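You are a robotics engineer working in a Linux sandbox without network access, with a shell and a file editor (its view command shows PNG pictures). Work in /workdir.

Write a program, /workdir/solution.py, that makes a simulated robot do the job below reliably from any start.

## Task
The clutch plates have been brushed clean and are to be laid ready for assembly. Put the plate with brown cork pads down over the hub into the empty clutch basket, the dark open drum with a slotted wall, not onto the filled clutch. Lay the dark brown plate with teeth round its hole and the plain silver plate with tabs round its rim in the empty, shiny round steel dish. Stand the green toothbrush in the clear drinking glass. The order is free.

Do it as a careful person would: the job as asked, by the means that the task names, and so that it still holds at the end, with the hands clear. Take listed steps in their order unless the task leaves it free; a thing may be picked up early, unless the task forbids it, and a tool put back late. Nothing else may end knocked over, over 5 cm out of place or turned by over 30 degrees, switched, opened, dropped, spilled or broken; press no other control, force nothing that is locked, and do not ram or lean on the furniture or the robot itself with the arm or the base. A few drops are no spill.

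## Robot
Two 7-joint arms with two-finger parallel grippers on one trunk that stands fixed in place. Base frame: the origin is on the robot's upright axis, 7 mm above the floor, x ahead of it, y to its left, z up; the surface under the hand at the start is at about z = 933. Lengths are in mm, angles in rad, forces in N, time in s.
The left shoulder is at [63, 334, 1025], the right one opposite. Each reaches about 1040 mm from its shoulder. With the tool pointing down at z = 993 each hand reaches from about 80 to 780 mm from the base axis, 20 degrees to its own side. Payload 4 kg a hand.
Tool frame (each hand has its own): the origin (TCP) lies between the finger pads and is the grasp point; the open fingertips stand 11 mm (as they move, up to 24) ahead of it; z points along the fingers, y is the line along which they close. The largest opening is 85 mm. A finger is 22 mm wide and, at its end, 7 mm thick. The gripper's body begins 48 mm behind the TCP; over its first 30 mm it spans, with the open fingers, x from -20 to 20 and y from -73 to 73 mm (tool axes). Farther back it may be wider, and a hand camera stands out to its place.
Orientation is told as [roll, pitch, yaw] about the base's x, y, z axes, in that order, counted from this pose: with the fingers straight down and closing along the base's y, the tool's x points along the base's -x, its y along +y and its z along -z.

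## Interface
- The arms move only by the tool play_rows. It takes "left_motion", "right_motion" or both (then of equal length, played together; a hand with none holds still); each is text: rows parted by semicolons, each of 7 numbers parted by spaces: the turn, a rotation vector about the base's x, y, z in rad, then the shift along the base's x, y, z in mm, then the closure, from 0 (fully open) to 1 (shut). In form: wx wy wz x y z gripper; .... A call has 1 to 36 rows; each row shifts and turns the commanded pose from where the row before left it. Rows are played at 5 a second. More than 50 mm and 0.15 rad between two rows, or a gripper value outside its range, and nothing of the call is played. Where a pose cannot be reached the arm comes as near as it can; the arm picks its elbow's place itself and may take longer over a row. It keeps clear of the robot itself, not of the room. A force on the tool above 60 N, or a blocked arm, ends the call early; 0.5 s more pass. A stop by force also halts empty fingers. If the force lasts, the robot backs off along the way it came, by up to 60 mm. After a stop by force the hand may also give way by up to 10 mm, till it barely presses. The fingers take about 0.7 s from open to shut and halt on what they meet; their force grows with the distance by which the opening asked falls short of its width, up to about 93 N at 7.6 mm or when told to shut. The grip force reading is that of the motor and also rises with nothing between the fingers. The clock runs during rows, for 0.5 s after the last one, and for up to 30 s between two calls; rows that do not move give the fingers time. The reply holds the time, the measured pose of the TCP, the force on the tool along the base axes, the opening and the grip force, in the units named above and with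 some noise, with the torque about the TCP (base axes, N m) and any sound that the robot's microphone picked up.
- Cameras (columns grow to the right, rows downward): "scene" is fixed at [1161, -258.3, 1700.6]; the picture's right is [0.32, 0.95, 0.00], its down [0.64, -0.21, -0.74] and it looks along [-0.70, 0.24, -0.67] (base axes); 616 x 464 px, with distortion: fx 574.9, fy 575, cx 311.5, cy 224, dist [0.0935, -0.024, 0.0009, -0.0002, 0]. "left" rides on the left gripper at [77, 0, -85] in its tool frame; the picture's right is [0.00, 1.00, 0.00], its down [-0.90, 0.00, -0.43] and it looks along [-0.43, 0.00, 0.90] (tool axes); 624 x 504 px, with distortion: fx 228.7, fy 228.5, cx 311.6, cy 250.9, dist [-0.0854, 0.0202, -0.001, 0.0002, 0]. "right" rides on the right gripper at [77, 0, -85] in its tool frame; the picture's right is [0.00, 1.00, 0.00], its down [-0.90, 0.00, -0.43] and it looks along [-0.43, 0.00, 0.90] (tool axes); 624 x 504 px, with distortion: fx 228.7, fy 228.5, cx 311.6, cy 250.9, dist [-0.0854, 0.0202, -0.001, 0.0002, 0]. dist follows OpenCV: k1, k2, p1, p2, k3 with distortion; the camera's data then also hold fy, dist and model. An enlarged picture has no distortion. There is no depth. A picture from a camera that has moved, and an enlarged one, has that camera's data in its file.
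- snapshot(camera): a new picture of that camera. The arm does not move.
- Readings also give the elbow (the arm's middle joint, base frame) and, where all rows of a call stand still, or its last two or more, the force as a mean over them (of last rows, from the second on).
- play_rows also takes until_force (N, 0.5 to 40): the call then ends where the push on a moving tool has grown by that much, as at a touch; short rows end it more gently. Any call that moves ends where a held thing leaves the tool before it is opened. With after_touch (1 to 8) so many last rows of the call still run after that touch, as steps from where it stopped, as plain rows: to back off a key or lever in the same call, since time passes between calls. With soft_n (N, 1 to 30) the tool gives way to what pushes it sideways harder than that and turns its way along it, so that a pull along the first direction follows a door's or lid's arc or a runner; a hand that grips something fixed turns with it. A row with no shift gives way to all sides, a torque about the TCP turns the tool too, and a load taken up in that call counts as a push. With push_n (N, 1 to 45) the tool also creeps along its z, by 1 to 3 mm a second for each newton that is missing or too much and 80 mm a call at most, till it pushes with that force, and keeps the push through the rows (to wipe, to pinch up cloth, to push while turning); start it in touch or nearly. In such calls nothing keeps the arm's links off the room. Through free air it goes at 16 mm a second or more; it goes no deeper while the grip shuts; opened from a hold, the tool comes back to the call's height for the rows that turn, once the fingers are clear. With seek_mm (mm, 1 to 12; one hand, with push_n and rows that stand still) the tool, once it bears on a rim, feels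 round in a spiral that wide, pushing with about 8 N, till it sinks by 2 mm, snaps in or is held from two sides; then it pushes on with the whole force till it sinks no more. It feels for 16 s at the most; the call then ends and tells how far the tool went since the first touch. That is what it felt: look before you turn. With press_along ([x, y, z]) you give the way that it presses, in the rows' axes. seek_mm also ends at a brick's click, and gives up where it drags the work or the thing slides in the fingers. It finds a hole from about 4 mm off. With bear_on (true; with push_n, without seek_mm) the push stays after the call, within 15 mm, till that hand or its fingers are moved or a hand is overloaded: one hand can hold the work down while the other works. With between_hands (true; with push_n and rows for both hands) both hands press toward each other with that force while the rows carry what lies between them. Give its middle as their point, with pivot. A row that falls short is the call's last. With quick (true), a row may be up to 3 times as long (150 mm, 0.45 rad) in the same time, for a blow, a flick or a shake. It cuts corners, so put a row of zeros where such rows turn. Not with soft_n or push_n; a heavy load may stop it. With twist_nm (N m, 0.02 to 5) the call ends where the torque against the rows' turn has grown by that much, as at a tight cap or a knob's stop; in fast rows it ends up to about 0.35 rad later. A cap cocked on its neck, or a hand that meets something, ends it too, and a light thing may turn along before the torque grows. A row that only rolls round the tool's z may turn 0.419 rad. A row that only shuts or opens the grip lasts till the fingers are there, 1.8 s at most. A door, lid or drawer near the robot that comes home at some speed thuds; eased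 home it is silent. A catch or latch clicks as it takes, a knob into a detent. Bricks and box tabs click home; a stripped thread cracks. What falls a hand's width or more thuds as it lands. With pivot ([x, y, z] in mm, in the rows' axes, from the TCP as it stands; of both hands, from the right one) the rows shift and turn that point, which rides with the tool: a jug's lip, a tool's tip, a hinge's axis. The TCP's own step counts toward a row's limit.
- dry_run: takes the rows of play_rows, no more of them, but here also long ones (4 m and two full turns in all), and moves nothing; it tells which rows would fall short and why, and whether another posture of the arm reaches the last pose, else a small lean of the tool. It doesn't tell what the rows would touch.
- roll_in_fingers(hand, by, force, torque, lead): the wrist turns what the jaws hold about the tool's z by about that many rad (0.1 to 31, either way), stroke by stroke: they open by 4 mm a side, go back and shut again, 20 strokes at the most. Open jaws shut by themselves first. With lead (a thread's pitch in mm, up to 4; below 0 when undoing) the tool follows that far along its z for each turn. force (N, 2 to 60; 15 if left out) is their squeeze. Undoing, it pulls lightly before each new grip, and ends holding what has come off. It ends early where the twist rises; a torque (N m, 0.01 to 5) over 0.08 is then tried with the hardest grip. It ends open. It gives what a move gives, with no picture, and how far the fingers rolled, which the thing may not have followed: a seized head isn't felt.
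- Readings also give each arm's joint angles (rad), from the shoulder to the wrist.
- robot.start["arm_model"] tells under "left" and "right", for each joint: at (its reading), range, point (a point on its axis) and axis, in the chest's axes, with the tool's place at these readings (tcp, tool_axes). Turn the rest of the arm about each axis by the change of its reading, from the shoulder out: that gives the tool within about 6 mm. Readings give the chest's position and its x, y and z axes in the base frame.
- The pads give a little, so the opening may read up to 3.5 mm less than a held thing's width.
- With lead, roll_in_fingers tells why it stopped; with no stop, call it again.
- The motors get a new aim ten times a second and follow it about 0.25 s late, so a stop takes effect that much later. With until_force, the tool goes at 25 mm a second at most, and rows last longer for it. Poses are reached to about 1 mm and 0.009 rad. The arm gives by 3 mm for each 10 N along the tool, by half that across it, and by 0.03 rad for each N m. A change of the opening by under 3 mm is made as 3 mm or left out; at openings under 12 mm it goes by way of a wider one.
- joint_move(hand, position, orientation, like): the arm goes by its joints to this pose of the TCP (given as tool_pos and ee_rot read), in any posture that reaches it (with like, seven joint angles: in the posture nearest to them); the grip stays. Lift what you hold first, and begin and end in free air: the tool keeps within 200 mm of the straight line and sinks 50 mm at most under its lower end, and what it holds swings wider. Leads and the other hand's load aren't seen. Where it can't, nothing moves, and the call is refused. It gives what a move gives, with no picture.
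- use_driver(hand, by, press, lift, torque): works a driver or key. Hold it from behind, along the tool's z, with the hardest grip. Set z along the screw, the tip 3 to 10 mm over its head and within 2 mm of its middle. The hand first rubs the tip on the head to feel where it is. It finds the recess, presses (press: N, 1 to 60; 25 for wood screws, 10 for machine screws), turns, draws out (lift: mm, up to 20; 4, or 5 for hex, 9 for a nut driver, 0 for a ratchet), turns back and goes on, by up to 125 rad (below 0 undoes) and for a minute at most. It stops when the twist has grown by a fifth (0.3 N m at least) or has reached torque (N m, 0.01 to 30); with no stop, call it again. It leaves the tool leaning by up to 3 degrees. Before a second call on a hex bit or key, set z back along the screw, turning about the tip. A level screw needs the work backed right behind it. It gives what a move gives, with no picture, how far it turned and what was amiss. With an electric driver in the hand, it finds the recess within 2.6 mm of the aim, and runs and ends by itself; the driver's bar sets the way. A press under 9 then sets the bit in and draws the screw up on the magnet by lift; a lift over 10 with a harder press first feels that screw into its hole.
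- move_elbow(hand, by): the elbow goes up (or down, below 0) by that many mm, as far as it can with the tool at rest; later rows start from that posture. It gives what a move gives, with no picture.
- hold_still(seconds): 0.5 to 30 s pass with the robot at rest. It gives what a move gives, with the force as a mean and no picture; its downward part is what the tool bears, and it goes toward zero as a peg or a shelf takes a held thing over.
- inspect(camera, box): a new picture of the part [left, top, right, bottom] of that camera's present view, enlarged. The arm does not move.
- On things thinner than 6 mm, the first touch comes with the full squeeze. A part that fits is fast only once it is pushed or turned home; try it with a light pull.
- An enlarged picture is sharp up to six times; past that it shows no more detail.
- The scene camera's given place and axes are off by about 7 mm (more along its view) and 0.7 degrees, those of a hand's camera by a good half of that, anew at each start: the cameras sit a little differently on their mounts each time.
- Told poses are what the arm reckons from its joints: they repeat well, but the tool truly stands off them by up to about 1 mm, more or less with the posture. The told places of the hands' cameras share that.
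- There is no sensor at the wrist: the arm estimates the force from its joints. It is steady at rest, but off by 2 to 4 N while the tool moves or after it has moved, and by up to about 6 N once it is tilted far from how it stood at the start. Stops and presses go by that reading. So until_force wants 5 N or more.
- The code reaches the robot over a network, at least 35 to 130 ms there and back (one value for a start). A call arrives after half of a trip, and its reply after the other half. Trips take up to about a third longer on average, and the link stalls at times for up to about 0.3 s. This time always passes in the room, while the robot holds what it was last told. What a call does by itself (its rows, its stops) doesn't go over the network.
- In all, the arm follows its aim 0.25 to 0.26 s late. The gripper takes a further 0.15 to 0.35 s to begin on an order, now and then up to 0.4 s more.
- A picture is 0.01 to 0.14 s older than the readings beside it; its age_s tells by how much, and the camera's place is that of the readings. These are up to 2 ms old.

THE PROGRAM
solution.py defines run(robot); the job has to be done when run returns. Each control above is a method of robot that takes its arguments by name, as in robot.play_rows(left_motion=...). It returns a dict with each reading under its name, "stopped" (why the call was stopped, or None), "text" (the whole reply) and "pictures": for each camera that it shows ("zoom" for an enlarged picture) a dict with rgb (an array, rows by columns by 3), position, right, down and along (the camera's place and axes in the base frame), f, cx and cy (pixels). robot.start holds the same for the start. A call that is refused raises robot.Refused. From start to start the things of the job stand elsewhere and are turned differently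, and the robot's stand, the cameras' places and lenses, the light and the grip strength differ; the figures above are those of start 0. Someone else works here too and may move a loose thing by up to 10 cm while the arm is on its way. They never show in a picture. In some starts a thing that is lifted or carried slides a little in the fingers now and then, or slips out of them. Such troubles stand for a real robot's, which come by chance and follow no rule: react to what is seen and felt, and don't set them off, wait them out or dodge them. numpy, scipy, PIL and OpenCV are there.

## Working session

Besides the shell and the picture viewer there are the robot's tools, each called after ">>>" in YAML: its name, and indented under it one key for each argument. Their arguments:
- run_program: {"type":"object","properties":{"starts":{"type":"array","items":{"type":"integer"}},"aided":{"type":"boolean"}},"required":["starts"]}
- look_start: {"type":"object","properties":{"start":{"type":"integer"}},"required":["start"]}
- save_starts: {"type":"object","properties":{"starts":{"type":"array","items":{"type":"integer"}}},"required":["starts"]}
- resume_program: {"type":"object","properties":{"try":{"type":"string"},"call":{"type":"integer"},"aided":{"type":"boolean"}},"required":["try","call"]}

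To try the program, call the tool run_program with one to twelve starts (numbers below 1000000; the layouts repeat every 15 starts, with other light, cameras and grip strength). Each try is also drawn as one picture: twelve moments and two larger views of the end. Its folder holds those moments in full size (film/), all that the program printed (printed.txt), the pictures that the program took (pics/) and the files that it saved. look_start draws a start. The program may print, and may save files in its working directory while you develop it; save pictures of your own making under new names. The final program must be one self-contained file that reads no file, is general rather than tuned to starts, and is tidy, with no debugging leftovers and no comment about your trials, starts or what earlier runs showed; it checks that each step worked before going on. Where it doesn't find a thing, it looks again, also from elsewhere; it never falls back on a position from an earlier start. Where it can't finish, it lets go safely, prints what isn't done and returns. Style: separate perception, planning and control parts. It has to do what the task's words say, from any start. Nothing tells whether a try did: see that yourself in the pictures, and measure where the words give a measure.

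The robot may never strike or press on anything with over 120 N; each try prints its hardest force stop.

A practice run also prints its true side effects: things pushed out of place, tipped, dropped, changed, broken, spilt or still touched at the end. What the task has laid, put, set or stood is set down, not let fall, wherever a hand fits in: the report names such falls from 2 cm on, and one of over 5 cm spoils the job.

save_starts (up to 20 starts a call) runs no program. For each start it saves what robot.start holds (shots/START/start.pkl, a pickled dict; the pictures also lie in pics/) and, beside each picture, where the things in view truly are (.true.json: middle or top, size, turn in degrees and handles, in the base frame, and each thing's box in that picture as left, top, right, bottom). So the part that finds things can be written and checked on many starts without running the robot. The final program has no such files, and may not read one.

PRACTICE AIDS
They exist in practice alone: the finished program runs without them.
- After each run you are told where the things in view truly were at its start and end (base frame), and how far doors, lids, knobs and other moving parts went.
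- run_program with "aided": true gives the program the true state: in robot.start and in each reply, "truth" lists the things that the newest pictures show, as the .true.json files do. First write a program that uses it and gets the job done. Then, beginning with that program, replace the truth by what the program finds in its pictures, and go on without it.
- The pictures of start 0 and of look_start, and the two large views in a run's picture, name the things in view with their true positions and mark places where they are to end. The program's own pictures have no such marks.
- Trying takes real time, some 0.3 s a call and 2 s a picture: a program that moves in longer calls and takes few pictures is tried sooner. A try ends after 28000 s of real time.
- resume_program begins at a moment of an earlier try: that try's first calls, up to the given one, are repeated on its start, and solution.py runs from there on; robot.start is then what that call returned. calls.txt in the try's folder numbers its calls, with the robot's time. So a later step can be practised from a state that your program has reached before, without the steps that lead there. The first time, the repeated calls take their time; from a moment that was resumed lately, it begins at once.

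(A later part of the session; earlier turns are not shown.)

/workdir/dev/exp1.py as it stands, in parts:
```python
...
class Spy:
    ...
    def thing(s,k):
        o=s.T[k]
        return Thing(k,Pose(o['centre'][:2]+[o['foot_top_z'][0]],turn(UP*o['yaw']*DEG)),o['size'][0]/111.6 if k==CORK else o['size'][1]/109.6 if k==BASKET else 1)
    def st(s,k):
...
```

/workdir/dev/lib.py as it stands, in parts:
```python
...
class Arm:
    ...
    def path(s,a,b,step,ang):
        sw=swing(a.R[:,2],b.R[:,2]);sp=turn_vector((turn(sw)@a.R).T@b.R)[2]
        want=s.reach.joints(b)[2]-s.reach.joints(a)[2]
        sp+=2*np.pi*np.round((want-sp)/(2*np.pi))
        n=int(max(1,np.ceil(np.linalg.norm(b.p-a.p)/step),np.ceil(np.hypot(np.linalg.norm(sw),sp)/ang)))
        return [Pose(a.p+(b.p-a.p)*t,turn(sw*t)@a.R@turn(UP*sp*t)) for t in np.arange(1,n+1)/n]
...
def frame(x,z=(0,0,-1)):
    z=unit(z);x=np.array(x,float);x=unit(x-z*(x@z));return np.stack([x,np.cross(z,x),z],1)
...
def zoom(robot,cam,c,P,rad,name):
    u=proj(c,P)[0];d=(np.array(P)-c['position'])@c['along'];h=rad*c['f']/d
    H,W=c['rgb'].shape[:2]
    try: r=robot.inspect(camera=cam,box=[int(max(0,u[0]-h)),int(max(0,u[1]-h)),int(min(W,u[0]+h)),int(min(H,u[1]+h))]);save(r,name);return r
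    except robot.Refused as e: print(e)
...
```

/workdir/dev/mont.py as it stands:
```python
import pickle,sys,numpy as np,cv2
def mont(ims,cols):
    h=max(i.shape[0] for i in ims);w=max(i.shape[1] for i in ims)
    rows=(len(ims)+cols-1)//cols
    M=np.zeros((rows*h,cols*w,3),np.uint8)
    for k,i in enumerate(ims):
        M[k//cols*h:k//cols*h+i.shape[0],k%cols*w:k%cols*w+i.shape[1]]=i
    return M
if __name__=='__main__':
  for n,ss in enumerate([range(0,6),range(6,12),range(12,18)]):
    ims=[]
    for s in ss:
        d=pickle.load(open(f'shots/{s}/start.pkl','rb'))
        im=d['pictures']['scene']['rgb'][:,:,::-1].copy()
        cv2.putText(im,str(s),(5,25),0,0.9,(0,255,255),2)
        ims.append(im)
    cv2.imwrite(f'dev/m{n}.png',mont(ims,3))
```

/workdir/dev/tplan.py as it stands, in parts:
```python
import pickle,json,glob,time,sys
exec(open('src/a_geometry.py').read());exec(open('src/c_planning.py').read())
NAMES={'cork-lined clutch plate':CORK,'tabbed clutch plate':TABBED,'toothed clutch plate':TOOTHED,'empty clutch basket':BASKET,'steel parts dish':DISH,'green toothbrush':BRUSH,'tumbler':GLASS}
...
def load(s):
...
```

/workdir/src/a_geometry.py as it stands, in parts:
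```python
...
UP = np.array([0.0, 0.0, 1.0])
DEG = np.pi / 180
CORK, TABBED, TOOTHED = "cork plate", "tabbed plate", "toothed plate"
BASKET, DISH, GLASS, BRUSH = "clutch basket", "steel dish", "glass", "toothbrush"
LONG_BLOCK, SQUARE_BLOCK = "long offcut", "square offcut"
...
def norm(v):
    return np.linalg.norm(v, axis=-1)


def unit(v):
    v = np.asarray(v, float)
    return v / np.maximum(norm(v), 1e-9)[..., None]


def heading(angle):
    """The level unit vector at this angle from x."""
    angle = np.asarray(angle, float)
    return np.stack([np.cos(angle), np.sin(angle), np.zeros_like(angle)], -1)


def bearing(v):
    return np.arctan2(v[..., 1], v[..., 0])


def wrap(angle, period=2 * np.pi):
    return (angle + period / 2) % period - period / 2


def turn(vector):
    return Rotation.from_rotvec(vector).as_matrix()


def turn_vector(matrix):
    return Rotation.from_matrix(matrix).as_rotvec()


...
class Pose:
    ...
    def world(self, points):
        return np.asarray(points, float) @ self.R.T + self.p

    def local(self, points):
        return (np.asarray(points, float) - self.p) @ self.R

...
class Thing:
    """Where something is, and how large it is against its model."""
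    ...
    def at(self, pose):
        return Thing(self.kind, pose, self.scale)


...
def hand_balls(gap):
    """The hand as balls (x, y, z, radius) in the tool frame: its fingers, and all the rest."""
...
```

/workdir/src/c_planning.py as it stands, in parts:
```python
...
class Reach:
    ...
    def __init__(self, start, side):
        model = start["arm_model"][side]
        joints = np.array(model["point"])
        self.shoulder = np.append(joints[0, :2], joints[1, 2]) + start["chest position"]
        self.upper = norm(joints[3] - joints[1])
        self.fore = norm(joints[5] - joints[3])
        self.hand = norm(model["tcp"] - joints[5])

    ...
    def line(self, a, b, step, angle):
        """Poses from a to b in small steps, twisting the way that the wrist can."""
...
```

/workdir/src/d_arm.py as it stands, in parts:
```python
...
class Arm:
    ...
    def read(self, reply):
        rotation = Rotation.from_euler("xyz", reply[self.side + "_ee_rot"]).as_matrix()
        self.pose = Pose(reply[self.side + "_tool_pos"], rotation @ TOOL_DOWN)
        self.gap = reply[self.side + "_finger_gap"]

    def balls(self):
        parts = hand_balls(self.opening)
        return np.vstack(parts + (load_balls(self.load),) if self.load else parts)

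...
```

```bash
cd /workdir; ls runs/010_start0/pics/*.png | wc -l; python3 - <<'E'
import glob,cv2,sys,os
sys.path.insert(0,'dev')
from mont import mont
fs=sorted(glob.glob('runs/010_start0/pics/*zoom.png'))
ims=[]
for f in fs:
    im=cv2.resize(cv2.imread(f),None,fx=.42,fy=.42,interpolation=cv2.INTER_AREA);cv2.putText(im,os.path.basename(f)[:3],(3,14),0,.5,(0,255,255));ims.append(im)
cv2.imwrite('dev/a.png',mont(ims,7))
E
```

```text
41
```

View /workdir/dev/a.png

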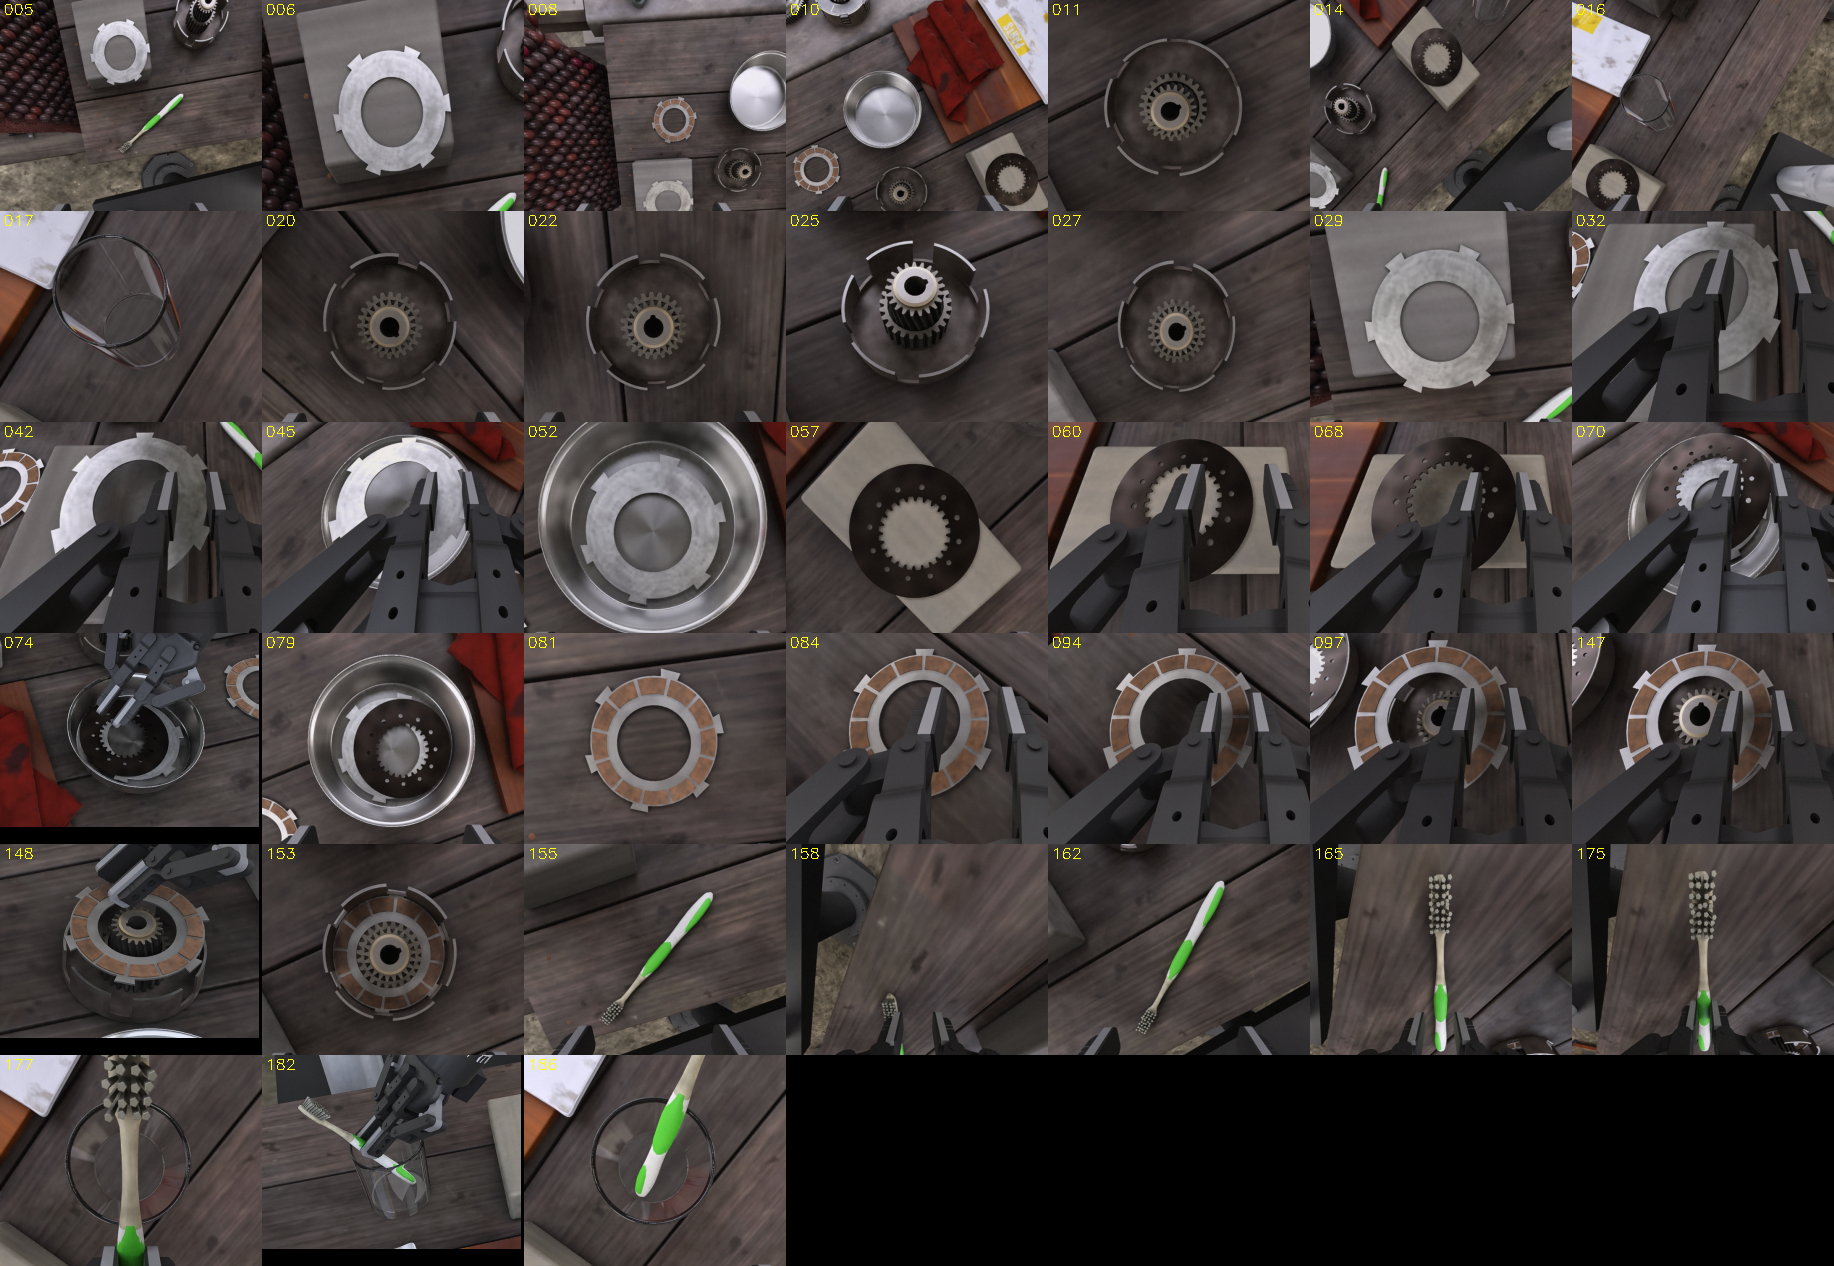

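```bash
cd /workdir; cat > src/b_perception.py <<'E'
# ======================================================================================
# Perception
# ======================================================================================


def arc(radius, height, start=0.0, end=360.0, spacing=2.0):
    """Edge points (x, y, z, direction) along a circle round the thing's axis."""
    count = max(2, int(radius * (end - start) * DEG / spacing))
    angles = (start + (end - start) * (np.arange(count) + 0.5) / count) * DEG
    return np.c_[radius * heading(angles) + UP * height, angles + np.pi / 2]


def stroke(a, b, height, spacing=1.0):
    """Edge points along a level straight line."""
    along = np.subtract(b, a)
    points = np.linspace(a, b, 2 + int(norm(along) / spacing))
    return np.c_[points, np.tile((height, bearing(along)), (len(points), 1))]


def repeated(count, *edges):
    """Edges repeated evenly round the thing's axis."""
    edges = np.vstack(edges)
    return np.vstack([np.c_[edges[:, :3] @ turn(UP * angle).T, edges[:, 3] + angle]
                      for angle in np.arange(count) * 2 * np.pi / count])


def tabbed_ring(height):
    return [arc(29.1, height, spacing=1.5),
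            repeated(6, arc(50, height, 9, 51), stroke((55.3, -6), (55.3, 6), height, 2),
                     stroke((50.8, 6.7), (54.3, 7.3), height),
                     stroke((50.8, -6.7), (54.3, -7.3), height))]


def rectangle(half_x, half_y, height):
    return [repeated(2, stroke((half_x, 6 - half_y), (half_x, half_y - 6), height, 2),
                     stroke((6 - half_x, half_y), (half_x - 6, half_y), height, 2))]


class Outline:
    """A thing's edges: rough ones to search for, and all of them to fit."""

    def __init__(self, rough, edges=None, period=0.0, slack=0.5, round_=True):
        self.rough = np.vstack(rough)
        self.edges = np.vstack(edges or rough)
        self.period, self.slack, self.round = period * DEG, slack, round_
        self.radius = norm(self.edges[:, :2]).max()
        self.middle = UP * self.edges[:, 2].mean()


OUTLINES = {
    CORK: Outline([arc(29.1, 2.6), arc(37.2, 2.6), arc(50, 2.6)],
                  tabbed_ring(2.6) + [arc(37.2, 3.5)], 60),
    TABBED: Outline([arc(29.1, 1.6), arc(50, 1.6)], tabbed_ring(1.6), 60),
    TOOTHED: Outline([arc(25.5, 1.6), arc(50, 1.6)], [arc(50, 1.0, spacing=1.0)]),
    BASKET: Outline([arc(7, 53), arc(14.4, 53), arc(52.4, 22.3), arc(55, 22.3)],
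                    [arc(7, 53, spacing=0.8), arc(14.4, 53, spacing=1.0),
                     repeated(6, arc(52.7, 22.3, 11, 49), arc(54.8, 22.3, 11, 49),
                              stroke((53.3, 8.5), (52.9, 8.4), 22.3, 0.2),
                              stroke((53.3, -8.5), (52.9, -8.4), 22.3, 0.2))], 60),
    DISH: Outline([arc(74, 41)], slack=1.5),
    GLASS: Outline([arc(39.5, 91), arc(36.5, 91)], slack=1.0),
    LONG_BLOCK: Outline(rectangle(79, 44, 44), period=180, slack=2.5, round_=False),
    SQUARE_BLOCK: Outline(rectangle(64, 64, 49), period=90, slack=2.5, round_=False),
}


def sample(image, pixels):
    """The image's values at (column, row) places, given in one or two dimensions."""
    places = np.asarray(pixels, np.float32)
    values = cv2.remap(image, places.reshape(-1, places.shape[-2], 2), None, cv2.INTER_LINEAR)
    return values.reshape(places.shape[:-1] + image.shape[2:])


def camera_pose(picture):
    return Pose(picture["position"], np.stack([picture[k] for k in ("right", "down", "along")], 1))


class View:
    """An enlarged picture of a hand camera, with the part that the hand hides masked.

    correction is where the camera truly sits in its told frame; balls are in the base frame.
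    """

    def __init__(self, picture, correction, balls):
        self.told = camera_pose(picture)
        self.pose = self.told @ correction
        self.focus, self.centre = picture["f"], np.array([picture["cx"], picture["cy"]])
        self.rgb = np.asarray(picture["rgb"], np.float32)
        self.tone = np.log(cv2.GaussianBlur(self.rgb, (0, 0), 1.0) + 15)
        self.slopes = [cv2.Sobel(self.tone, cv2.CV_32F, *order, scale=1 / 8)
                       for order in ((1, 0), (0, 1))]
        self.grain = max(0.002, np.percentile(abs(self.slopes[0].mean(2)), 40))
        self.free = np.zeros(self.rgb.shape[:2], np.float32)
        self.free[4:-4, 4:-4] = 1
        self.hide(balls)

    def rays(self, pixels):
        flat = (np.asarray(pixels, float) - self.centre) / self.focus
        return unit(np.concatenate([flat, np.ones_like(flat[..., :1])], -1)) @ self.pose.R.T

    def hide(self, balls):
        height, width = self.free.shape
        rays = self.rays(np.stack(np.meshgrid(np.arange(3, width, 6), np.arange(3, height, 6)), -1))
        offsets, radii = balls[:, :3] - self.pose.p, np.maximum(balls[:, 3] + 2, 4.5)
        ahead = offsets @ self.pose.R[:, 2] > radii + 5
        cosines = np.sqrt(1 - (radii[ahead] / norm(offsets[ahead])) ** 2)
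        clear = np.all(rays @ unit(offsets[ahead]).T < cosines, -1)
        self.free *= cv2.resize(clear.astype(np.float32), (width, height))

    def project(self, points, pose=None):
        q = (pose or self.pose).local(points)
        return self.centre + self.focus * q[..., :2] / np.maximum(q[..., 2:], 5.0)

    def shows(self, pixels):
        return sample(self.free, pixels) > 0.5

    def pixel_size(self, point):
        return max(self.pose.local(point)[2], 20.0) / self.focus

    def overhead(self, middle, half, cell):
        """The tones and the free part on a level square round middle; rows go along y."""
        ticks = np.arange(-half, half + 1) * cell
        pixels = self.project(np.stack(np.meshgrid(ticks, ticks, [0.0]), -1)[:, :, 0] + middle)
        blur = max(0.3, 0.45 * cell / self.pixel_size(middle))
        free = cv2.erode(self.shows(pixels).astype(np.float32), np.ones((3, 3), np.uint8))
        return sample(cv2.GaussianBlur(self.tone, (0, 0), blur), pixels), free

    def edge_field(self, middle, half, cell):
        """On a level square: each edge's direction as a doubled angle, and the free part."""
        tone, free = self.overhead(middle, half, cell)
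        gx, gy = (cv2.Scharr(tone, cv2.CV_32F, *order, scale=1 / 32) for order in ((1, 0), (0, 1)))
        xx, yy, xy = (gx * gx).mean(2), (gy * gy).mean(2), (gx * gy).mean(2)
        floor = 0.012 ** 2 + 0.5 * cv2.GaussianBlur(xx + yy, (0, 0), 2.0)
        return np.dstack([yy - xx, -2 * xy]) * (free / (xx + yy + floor))[..., None], free

    def rescaled(self, thing, factor):
        """The thing made larger and farther, so that it looks the same from here."""
        place = self.pose.p + (thing.p - self.pose.p) * factor
        return Thing(thing.kind, Pose(place, thing.pose.R), thing.scale * factor)

    def at_level(self, thing, level):
        return self.rescaled(thing, (self.pose.p[2] - level) / (self.pose.p[2] - thing.p[2]))


def edge_template(edges, yaw, scale, half):
    """Level edges drawn the way that View.edge_field shows them, and their weights."""
    places = np.rint(edges[:, :3] @ turn(UP * yaw).T * scale).astype(int) + half
    template = np.zeros((2 * half + 1, 2 * half + 1, 3), np.float32)
    np.add.at(template, (places[:, 1], places[:, 0]), heading(2 * (edges[:, 3] + yaw)) + UP)
    return template[..., :2].copy(), template[..., 2].copy()


def search(view, guess, span, heights, count=3):
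    """The likeliest places of a level thing within span of a guess and between two heights."""
    outline = OUTLINES[guess.kind]
    cell = max(1.0 if outline.round else 2.5, 1.2 * view.pixel_size(guess.p))
    size, reach = int(outline.radius * guess.scale / cell) + 2, int(span / cell) + 1
    depths = view.pose.p[2] - np.array(heights)
    steps = 1 + int(abs(np.log(depths[0] / depths[1])) * outline.radius / cell)
    yaws = [0.0] if outline.round else np.arange(0, outline.period, 4 * DEG)
    found = []
    for level in view.pose.p[2] - np.geomspace(*depths, 2 * steps + 1)[1::2]:
        middle = np.append(guess.p[:2], level)
        layers = [(outline.rough[outline.rough[:, 2] == z],
                   *view.edge_field(middle + UP * z * guess.scale, size + reach, cell))
                  for z in np.unique(outline.rough[:, 2])]
        for yaw in yaws:
            agreement = shown = 0.0
            for edges, field, free in layers:
                template, weights = edge_template(edges, yaw, guess.scale / cell, size)
                agreement += cv2.matchTemplate(field, template, cv2.TM_CCORR)
                shown += cv2.matchTemplate(free, weights, cv2.TM_CCORR)
            score = agreement / np.maximum(shown, 0.7 * len(outline.rough))
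            peaks = (score == ndimage.maximum_filter(score, 9)) & (score > 0.15)
            for row, column in zip(*np.nonzero(peaks)):
                place = middle + np.array([column - reach, row - reach, 0]) * cell
                found.append((score[row, column], place, yaw))
    best = []
    for score, place, yaw in sorted(found, key=lambda peak: -peak[0]):
        if len(best) < count and all(norm((place - other.p)[:2]) > 12 for other, _ in best):
            best.append((guess.at(Pose(place, turn(UP * yaw))), score))
    return best


class Match:
    """A thing's model edges, each paired with the nearest clear edge in a view."""

    def __init__(self, view, thing, window, edges=None):
        outline = OUTLINES[thing.kind]
        edges = outline.edges if edges is None else edges
        self.view, self.thing = view, thing
        self.pixel = view.pixel_size(thing.pose.world(outline.middle))
        points = edges[:, :3] * thing.scale
        pixels = view.project(thing.pose.world(points))
        along = unit(view.project(thing.pose.world(points + heading(edges[:, 3]))) - pixels)
        normals = along[:, ::-1] * (1, -1)
        width = max(2.0, window / self.pixel)
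        steps = np.arange(-int(3 * width), int(3 * width) + 1) / 2
        places = pixels[:, None] + steps[:, None] * normals[:, None]
        slopes = np.stack([sample(slope, places) for slope in view.slopes], -1)
        across, beside = (np.sqrt(np.mean(np.einsum("nscd,nd->nsc", slopes, way) ** 2, -1))
                          for way in (normals, along))
        crest = (across == ndimage.maximum_filter1d(across, 5)) & (across > 2.2 * beside)
        crest &= (across > 3 * view.grain) & view.shows(places)
        crest[:, [0, -1]] = False
        pick = np.argmax(crest * np.sqrt(across) * np.exp(-(steps / width) ** 2), 1)
        self.shown = view.shows(pixels)
        self.offsets = np.where(crest.any(1), steps[pick] * self.pixel, np.inf)
        used = self.shown & np.isfinite(self.offsets)
        self.points, self.normals = edges[used, :3], normals[used]
        self.pixels = places[np.arange(len(pick)), pick][used]
        self.borne_out = used & (abs(self.offsets) <= max(outline.slack, 1.2 * self.pixel))
        self.support = self.borne_out.sum() / max(self.shown.sum(), 0.2 * len(edges))

    def misses(self, thing, camera=None):
        """How far, in mm, the edges of the thing so placed lie from those in the view."""
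        pixels = self.view.project(thing.pose.world(self.points * thing.scale), camera)
        return np.sum((pixels - self.pixels) * self.normals, 1) * self.pixel


def freedom(shift=20.0, rise=20.0, yaw=0.3, tilt=0.0, scale=0.0, mount=(0.0, 0.0)):
    """How far a fit may be expected to change each figure; 0 holds it."""
    return np.array([shift, shift, rise, tilt, tilt, yaw, scale, *np.repeat(mount, 3)])


def adjust(thing, matches, free, tolerance):
    """Place the thing (and the camera on its mount) to fit the matches in the least squares."""
    loose = free > 0

    def changed(x):
        change = np.zeros(len(free))
        change[loose] = x * free[loose]
        pose = Pose(thing.p + change[:3], turn(change[3:6]) @ thing.pose.R)
        return (Thing(thing.kind, pose, thing.scale * np.exp(change[6])),
                Pose(change[7:10], turn(change[10:])))

    def misses(x):
        placed, mount = changed(x)
        return np.concatenate([match.misses(placed, match.view.pose @ mount) for match in matches])

    def residuals(x):
        miss = misses(x)
        return np.r_[np.sign(miss) * tolerance * np.sqrt(np.log1p((miss / tolerance) ** 2)), 3 * x]

    best = least_squares(residuals, np.zeros(loose.sum()), method="lm", ftol=1e-4).x
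    return *changed(best), np.percentile(np.append(abs(misses(best)), 0), 80)


def fit(view, thing, free, windows=(1.5, 0.8, 0.5)):
    """Draw the model onto the view's edges, within ever narrower windows."""
    for window in windows:
        window = max(window, OUTLINES[thing.kind].slack)
        thing = adjust(thing, [Match(view, thing, window)], free, window / 2)[0]
    return Match(view, thing, OUTLINES[thing.kind].slack)


def best_turn(view, thing, yaws):
    """The thing turned about its own axis by whichever of these angles the view bears out best."""
    turned = [thing.at(thing.pose @ Pose(np.zeros(3), turn(UP * yaw))) for yaw in yaws]
    return max(turned, key=lambda other: np.exp(-Match(view, other, 1.2).offsets ** 2).sum())


E
cat > dev/data.py <<'E'
import pickle,json,glob,time,sys,os
for f in ('a_geometry','b_perception','c_planning'): exec(open('/workdir/src/%s.py'%f).read())
sys.path.insert(0,'/workdir/dev')
from mont import mont
def readpic(f):
    c=json.load(open(f[:-4]+'.json'));c={k:(np.array(v) if isinstance(v,list) else v) for k,v in c.items()};c['rgb']=cv2.imread(f)[:,:,::-1].copy();return c
def true_thing(e,k):
    o=e['T'][k]
    return Thing(k,Pose(o['centre'][:2]+[o['foot_top_z'][0]],turn(UP*o['yaw']*DEG)),o['size'][0]/111.6 if k==CORK else o['size'][1]/109.6 if k==BASKET else 1)
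def entries(run):
    L=pickle.load(open(run+'/log.pkl','rb'));fs=sorted(glob.glob(run+'/pics/*zoom.png'))
    fs=[f for f in fs if cv2.imread(f).shape[0]==504]
    for e,f in zip(L,fs): e['file']=f;e['id']=os.path.basename(f)[:3]
    return L
def view_of(e,corr=None):
    b=np.vstack(hand_balls(e['gap']));b[:,:3]=Pose(e['p'],e['R']).world(b[:,:3])
    return View(readpic(e['file']),corr or Pose(np.zeros(3)),b)
def draw(v,ms=(),txt='',gamma=0.7):
    im=((v.rgb[:,:,::-1]/255)**gamma*255).astype(np.uint8).copy();im[v.free<.5,0]=160
    for m in ms:
        u=v.project(m.thing.pose.world(OUTLINES[m.thing.kind].edges[:,:3]*m.thing.scale))
        for p,ok in zip(u,m.borne_out): cv2.circle(im,tuple(int(x) for x in np.clip(p*8,-9999,9999)),6,(0,255,0) if ok else (0,0,255),-1,cv2.LINE_AA,3)
    cv2.putText(im,txt,(5,20),0,.6,(0,255,255),2);return im
np.set_printoptions(precision=2,suppress=True,linewidth=200)
E
cat runs/010_start0/pics/020_zoom.json | head -c 600; cat > dev/t1.py <<'E'
exec(open('dev/data.py').read())
L=entries('runs/010_start0');ms=[];ims=[]
for e in L:
    if e['label'] in('calib '+BASKET,'far '+BASKET):
        t=time.time();v=view_of(e);tt=true_thing(e,BASKET);c=search(v,tt,60,(tt.p[2]-18,tt.p[2]+18));t1=time.time()
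        m=fit(v,best_turn(v,c[0][0],np.arange(0,60,1.5)*DEG),freedom());ms.append(m)
        print(e['id'],[round(float(s),2) for _,s in c],m.thing.p-tt.p,wrap(m.thing.pose.yaw-tt.pose.yaw,np.pi/3)/DEG,m.support,v.grain,t1-t,time.time()-t1)
        ims.append(draw(v,[m]))
th,corr,miss=adjust(ms[0].thing,ms,freedom(scale=.05,mount=(4,.007)),3.0)
print(th.p-tt.p,th.scale,corr.p,turn_vector(corr.R)/DEG,miss)
pickle.dump((corr.p,corr.R),open('runs/010_start0/corr.pkl','wb'))
ims=ims[1::2]
for e in L:
    if e['id'] in('032','094','155','147'):
        ims.append(draw(view_of(e,corr)))
cv2.imwrite('dev/a.png',mont(ims,3))
E
python3 dev/t1.py
```

```text
{"position": [568.4, 69.5, 1138.3], "right": [0.674, -0.7387, -0.0008], "down": [-0.7179, -0.6552, 0.2351], "along": [-0.1742, -0.1579, -0.972], "f": 514.5, "cx": 314.7, "cy": 389.7, "age_s": 0.026}Traceback (most recent call last):
  File "/workdir/dev/t1.py", line 5, in <module>
    t=time.time();v=view_of(e);tt=true_thing(e,BASKET);c=search(v,tt,60,(tt.p[2]-18,tt.p[2]+18));t1=time.time()
                    ~~~~~~~^^^
  File "<string>", line 17, in view_of
KeyError: 'file'
```

View /workdir/dev/a.png

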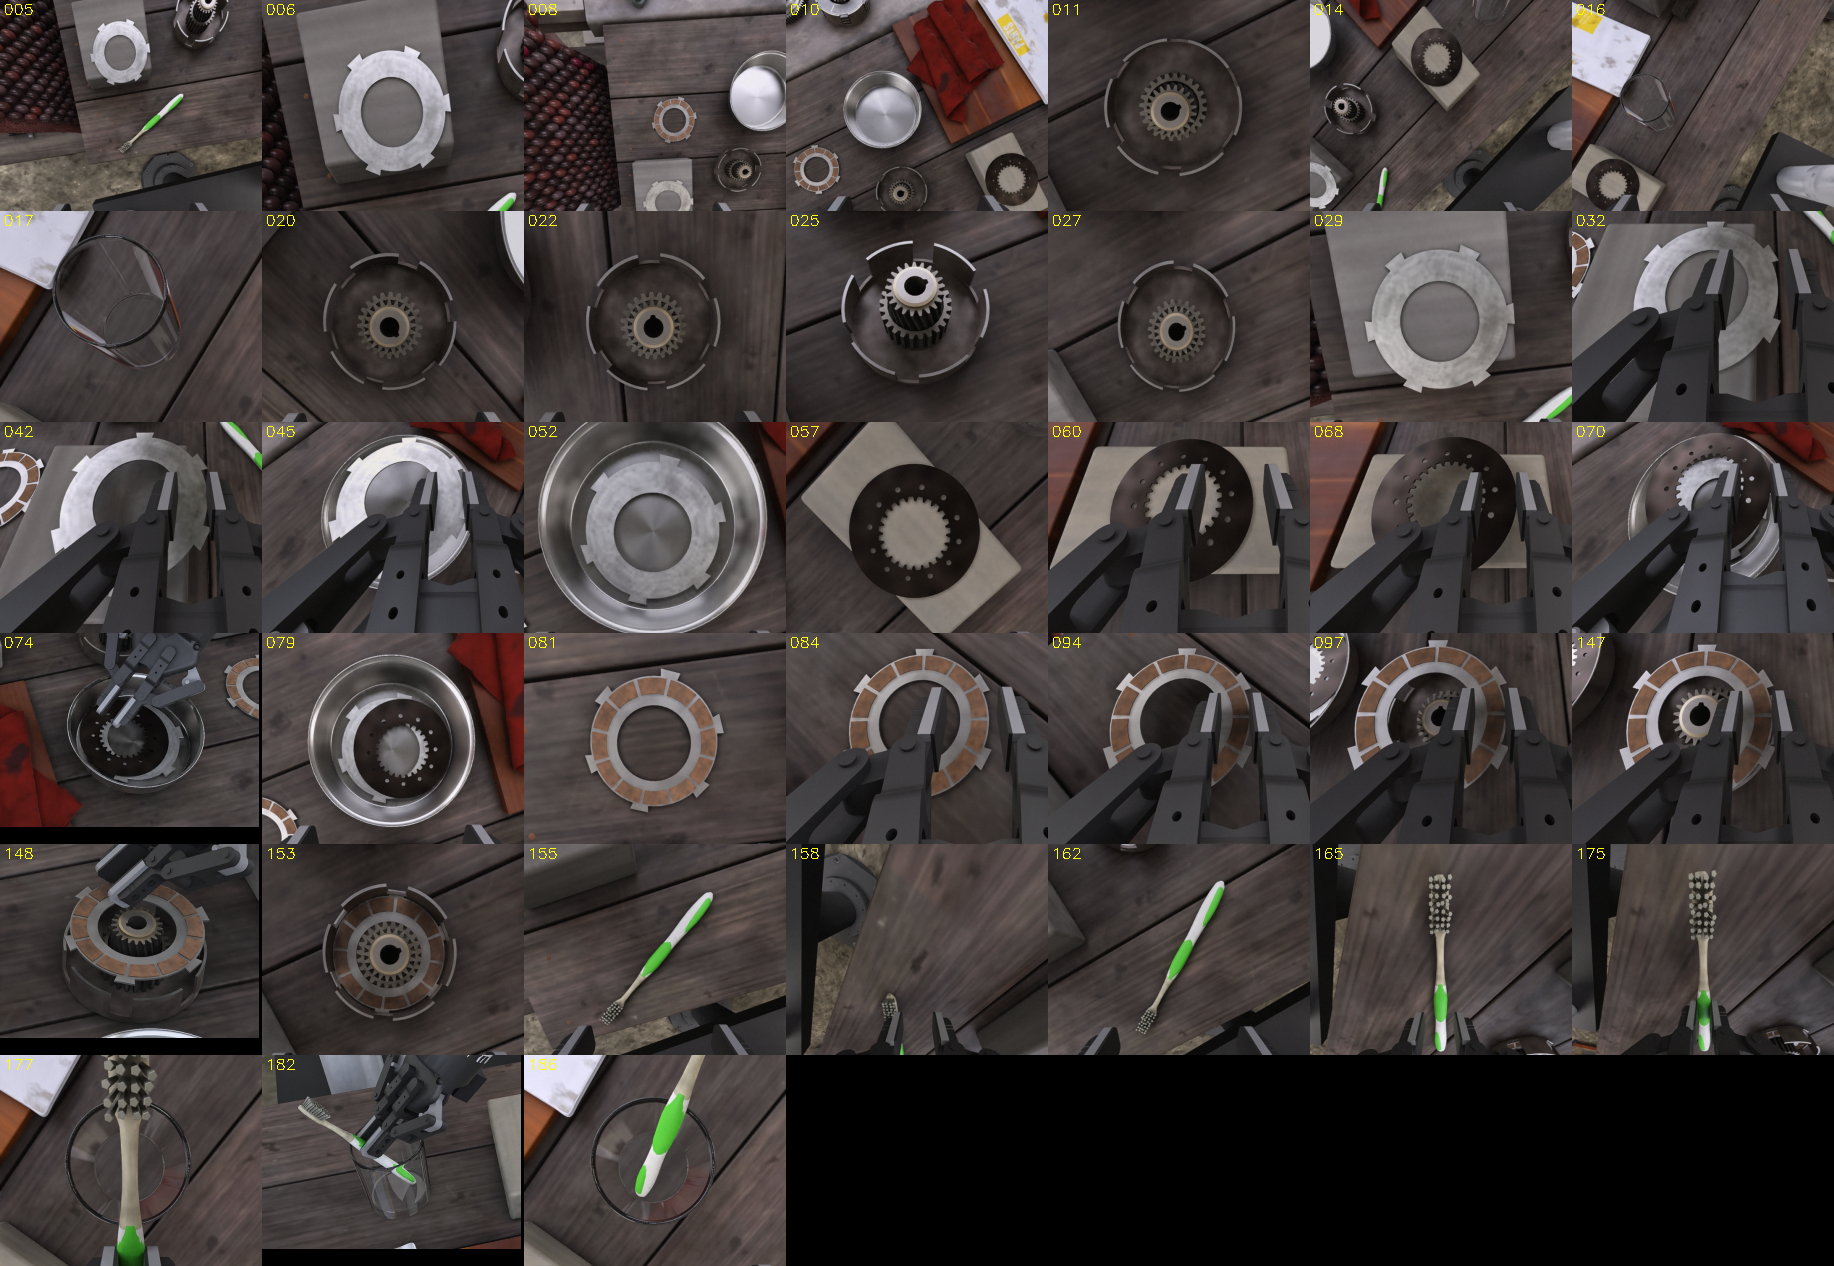

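```bash
cd /workdir; python3 -c "
import cv2,glob
print({cv2.imread(f).shape for f in glob.glob('runs/010_start0/pics/*zoom.png')})"; sed -i 's/shape\[0\]==504/shape[0]>480/' dev/data.py; python3 dev/t1.py
```

```text
{(462, 616, 3), (503, 624, 3)}
011 [0.54, 0.2, 0.17] [ 2.6   0.66 12.15] -0.06105003136897805 0.8407960199004975 0.004339049 0.23441553115844727 0.07463431358337402
020 [0.56, 0.21, 0.18] [ 1.73  4.3  12.31] -0.18767062112942223 0.8134328358208955 0.005645545 0.3057103157043457 0.07675528526306152
022 [0.53, 0.22, 0.16] [ 0.54 -3.78 12.1 ] -0.17481858632832292 0.7985074626865671 0.0063863276 0.2952439785003662 0.08249759674072266
025 [0.46, 0.25, 0.22] [ 0.89  1.31 13.41] -0.09777222826832754 0.7213930348258707 0.004252815 0.3302578926086426 0.08789730072021484
027 [0.57, 0.22, 0.16] [ 6.17 -0.63 10.63] -0.28222439173907743 0.7985074626865671 0.0043534576 0.22820258140563965 0.0797414779663086
[-0.31  0.45  4.72] 0.9371678346842934 [0.75 1.48 8.48] [-0.25  0.18  0.2 ] 0.4089104154898641
```

View /workdir/dev/a.png

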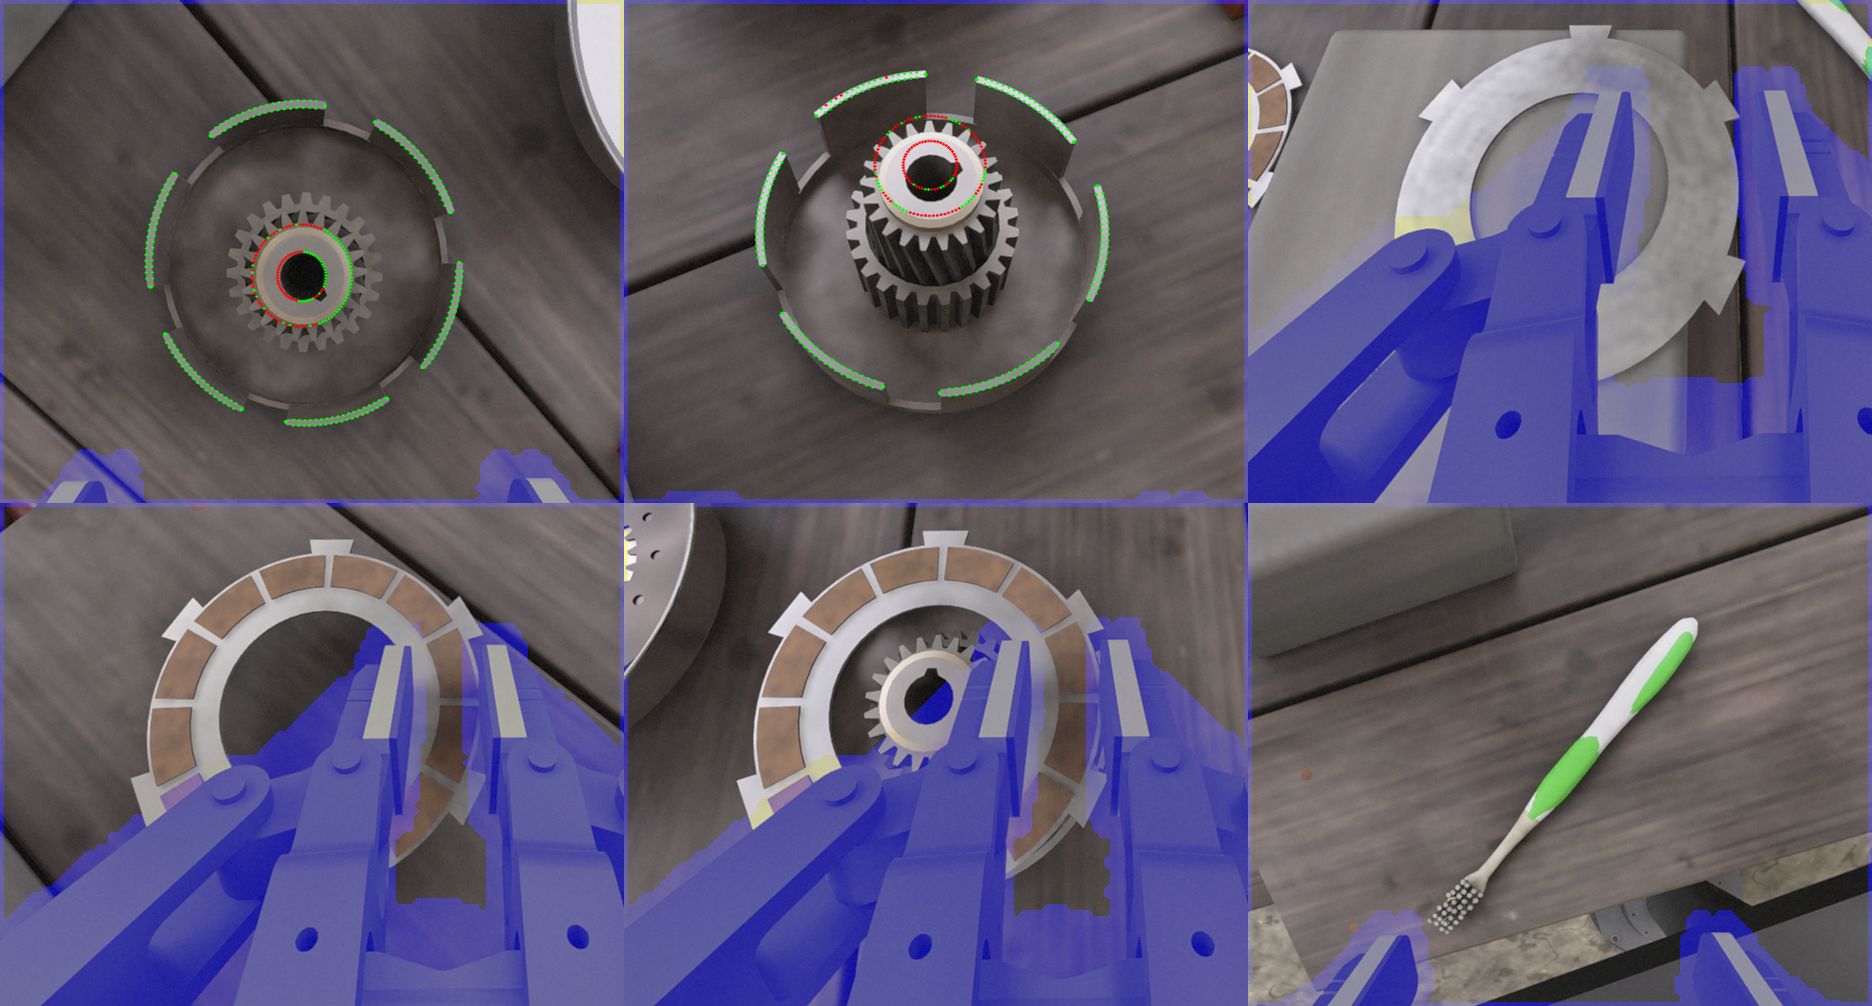

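```bash
cd /workdir; cat > dev/t2.py <<'E'
exec(open('dev/data.py').read())
L=entries('runs/010_start0');ms=[];E={e['id']:e for e in L}
O=OUTLINES[BASKET];O.edges=O.edges[O.edges[:,2]<30]
for i in ('011','020','022','025','027'):
    e=E[i];v=view_of(e);tt=true_thing(e,BASKET);c=search(v,tt,60,(tt.p[2]-18,tt.p[2]+18))
    ms.append(fit(v,best_turn(v,c[0][0],np.arange(0,60,1.5)*DEG),freedom()))
th,corr,miss=adjust(ms[0].thing,ms,freedom(scale=.05,mount=(4,.007)),3.0)
print(th.p-tt.p,th.scale,corr.p,turn_vector(corr.R)/DEG,miss)
pickle.dump((corr.p,corr.R),open('runs/010_start0/corr.pkl','wb'))
def tomo(views,c,rs,zs):
    a=np.arange(0,360,3)*DEG;M=np.ones((len(zs),len(rs)))
    for v in views:
        P=c+rs[None,:,None,None]*heading(a)[None,None]+zs[:,None,None,None]*UP
        u=v.project(P);t=unit(v.project(P+heading(a+np.pi/2))-u);n=t[...,::-1]*(1,-1)
        g=np.stack([np.stack([sample(s.mean(2),uu) for uu in u]) for s in v.slopes],-1)
        M*=np.mean(np.tanh(abs((g*n).sum(-1))/0.1),-1)
    return M**(1/len(views))
def peaks(M,rs,zs,s,n=10):
    P=np.argwhere((M==ndimage.maximum_filter(M,(25,7))));P=sorted(P,key=lambda p:-M[tuple(p)])[:n]
    print([('%.1f'%(rs[j]/s),'%.1f'%(zs[i]/s),'%.2f'%M[i,j]) for i,j in P])
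ims=[]
rs=np.arange(4,58,.1);zs=np.arange(-2,56,.2)
c=np.append(th.p[:2],933.2);M=tomo([view_of(E[i],corr) for i in('011','020','022','025','027')],c,rs,zs);peaks(M,rs,zs,th.scale,14)
ims.append(cv2.applyColorMap(cv2.resize((M[::-1]/M.max()*255).astype(np.uint8),None,fx=1,fy=2),2))
for k,ids in ((CORK,('008','081','084')),(TABBED,('006','029','032')),(TOOTHED,('014','057','060'))):
    ms=[]
    for i in ids:
        e=E[i];v=view_of(e,corr);tt=true_thing(e,k);c=search(v,tt,30,(tt.p[2]-8,tt.p[2]+8))
        m=fit(v,best_turn(v,c[0][0],np.arange(0,60,1.5)*DEG),freedom());ms.append(m);print(k,i,[round(float(s),2) for _,s in c],m.thing.p-tt.p,wrap(m.thing.pose.yaw-tt.pose.yaw,np.pi/3)/DEG,m.support)
    t,_,miss=adjust(ms[0].thing,ms,freedom(scale=.05),3.0);print('  ',t.p-tt.p,t.scale,miss)
    rs=np.arange(20,58,.05);z=np.array([2.]);M=tomo([ms[1].view],ms[1].thing.p,rs,z);peaks(M,rs,z,ms[1].thing.scale,7)
for k,ids,rs,zs in ((DISH,('010','052','079','008'),np.arange(40,80,.1),np.arange(-2,50,.2)),(GLASS,('017','177','186'),np.arange(15,45,.1),np.arange(-2,100,.25))):
    e=E[ids[0]];tt=true_thing(e,k);ms=[]
    for i in ids:
        v=view_of(E[i],corr);m=fit(v,tt,freedom(rise=0));ms.append(m);print(k,i,m.thing.p-tt.p,m.support)
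    M=tomo([m.view for m in ms],ms[-2].thing.p,rs,zs);peaks(M,rs,zs,1)
    ims.append(cv2.applyColorMap(cv2.resize((M[::-1]/M.max()*255).astype(np.uint8),None,fx=1,fy=1.5),2))
cv2.imwrite('dev/a.png',mont(ims,3))
E
python3 dev/t2.py
```

```text
[-0.31  0.47  4.87] 0.936850794592876 [0.44 1.33 8.56] [-0.26  0.24  0.23] 0.276755737081497
[('7.0', '52.3', '0.95'), ('14.2', '52.1', '0.85'), ('52.4', '27.3', '0.75'), ('54.9', '27.8', '0.74'), ('7.0', '42.7', '0.72'), ('7.5', '38.9', '0.70'), ('20.8', '29.2', '0.67'), ('15.3', '39.7', '0.59'), ('54.2', '20.9', '0.59'), ('7.6', '-2.1', '0.58'), ('8.2', '3.0', '0.55'), ('17.7', '20.5', '0.50'), ('22.1', '16.0', '0.50'), ('15.8', '49.3', '0.49')]
cork plate 008 [0.65, 0.25, 0.22] [-0.56  1.04  4.89] 0.5252368664590377 0.9249448123620309
cork plate 081 [0.68, 0.2, 0.18] [ 0.04 -0.31  1.46] 0.15292112465854693 0.9624724061810155
cork plate 084 [0.57, 0.18] [ 0.25 -1.03  1.77] 0.2233053429707771 0.9574468085106383
   [ 0.26 -0.13 -1.63] 0.9577328958754677 0.430023877202598
[('29.1', '2.1', '1.00'), ('50.3', '2.1', '0.77'), ('37.4', '2.1', '0.62'), ('49.0', '2.1', '0.62'), ('27.6', '2.1', '0.43'), ('55.5', '2.1', '0.32'), ('51.8', '2.1', '0.23')]
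tabbed plate 006 [0.68, 0.21, 0.18] [-3.14  0.52  5.6 ] -0.36336541032107667 0.9940652818991098
tabbed plate 029 [0.67, 0.19, 0.18] [-0.37 -0.3   3.32] -0.37956584958202433 0.9881305637982196
tabbed plate 032 [0.51, 0.21, 0.16] [-1.16  0.67  2.84] -0.2917926276921865 1.0
   [-0.33 -0.03  0.25] 1.0160437450060986 0.3070966229018499
[('29.1', '2.0', '0.96'), ('49.9', '2.0', '0.73'), ('27.7', '2.0', '0.47'), ('55.1', '2.0', '0.36'), ('57.6', '2.0', '0.12'), ('46.0', '2.0', '0.09'), ('34.4', '2.0', '0.08')]
toothed plate 014 [0.58, 0.18, 0.15] [ 1.05  0.11 -1.29] -21.422578152436873 0.9840764331210191
toothed plate 057 [0.55] [ 0.07  0.46 -0.15] 13.041713139480887 0.9936305732484076
toothed plate 060 [0.59] [-0.3   0.28  0.45] -21.5043052300545 1.0
   [0.02 0.66 0.84] 1.042059253866844 0.3810983580570697
[('49.8', '2.0', '0.98'), ('27.4', '2.0', '0.61'), ('24.8', '2.0', '0.59'), ('32.8', '2.0', '0.30'), ('35.9', '2.0', '0.29'), ('46.9', '2.0', '0.08'), ('39.1', '2.0', '0.08')]
steel dish 010 [-0.77  0.72  0.  ] 0.7543103448275862
steel dish 052 [0.35 0.64 0.  ] 1.0
steel dish 079 [0.47 0.31 0.  ] 0.9913793103448276
steel dish 008 [-1.55  0.97  0.  ] 0.9675324675324676
[('75.2', '38.6', '0.63'), ('64.1', '10.2', '0.60'), ('67.6', '-2.0', '0.60'), ('61.8', '16.0', '0.55'), ('62.4', '13.2', '0.55'), ('73.8', '35.2', '0.53'), ('71.5', '42.0', '0.47'), ('58.6', '6.0', '0.33'), ('57.3', '3.8', '0.32'), ('51.6', '23.6', '0.30')]
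glass 017 [-0.48  0.28  0.  ] 0.9243697478991597
glass 177 [ 0.36 -0.01  0.  ] 0.8445378151260504
glass 186 [ 0.59 -0.2   0.  ] 0.9411764705882353
[('38.5', '92.5', '0.73'), ('35.8', '95.0', '0.69'), ('37.3', '89.0', '0.69'), ('39.7', '89.5', '0.69'), ('34.9', '98.2', '0.68'), ('38.6', '85.8', '0.66'), ('39.5', '81.5', '0.60'), ('42.2', '71.8', '0.47'), ('43.4', '74.2', '0.44'), ('44.8', '59.0', '0.41')]
```

```bash
cd /workdir; cat > dev/t3.py <<'E'
exec(open('dev/data.py').read())
L=entries('runs/010_start0');E={e['id']:e for e in L};corr=Pose(*pickle.load(open('runs/010_start0/corr.pkl','rb')))
ims=[]
for i in ('155','162','165','005'):
    e=E[i];v=view_of(e,corr);t=true_thing(e,BRUSH)
    P=np.stack(np.meshgrid(np.arange(-105,105,1/7),np.arange(-14,14,1/7),[7.]),-1)[:,:,0]
    im=sample(v.rgb,v.project(t.pose.world(P)))[:,:,::-1].astype(np.uint8).copy()
    for x in range(-100,101,10): cv2.line(im,((x+105)*7,0),((x+105)*7,12),(0,255,255));cv2.putText(im,str(x),((x+105)*7-10,26),0,.4,(0,255,255))
    for y in(-5,0,5): im[(y+14)*7,::6]=(0,0,255)
    ims.append(im);print(t.pose.local(v.pose.p))
cv2.imwrite('dev/a.png',mont(ims,1))
E
python3 dev/t3.py
```

```text
[  3.96   3.77 190.94]
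[  5.25   4.6  190.45]
[ 85.77  -0.01 109.96]
[ 70.77  10.83 374.62]
```

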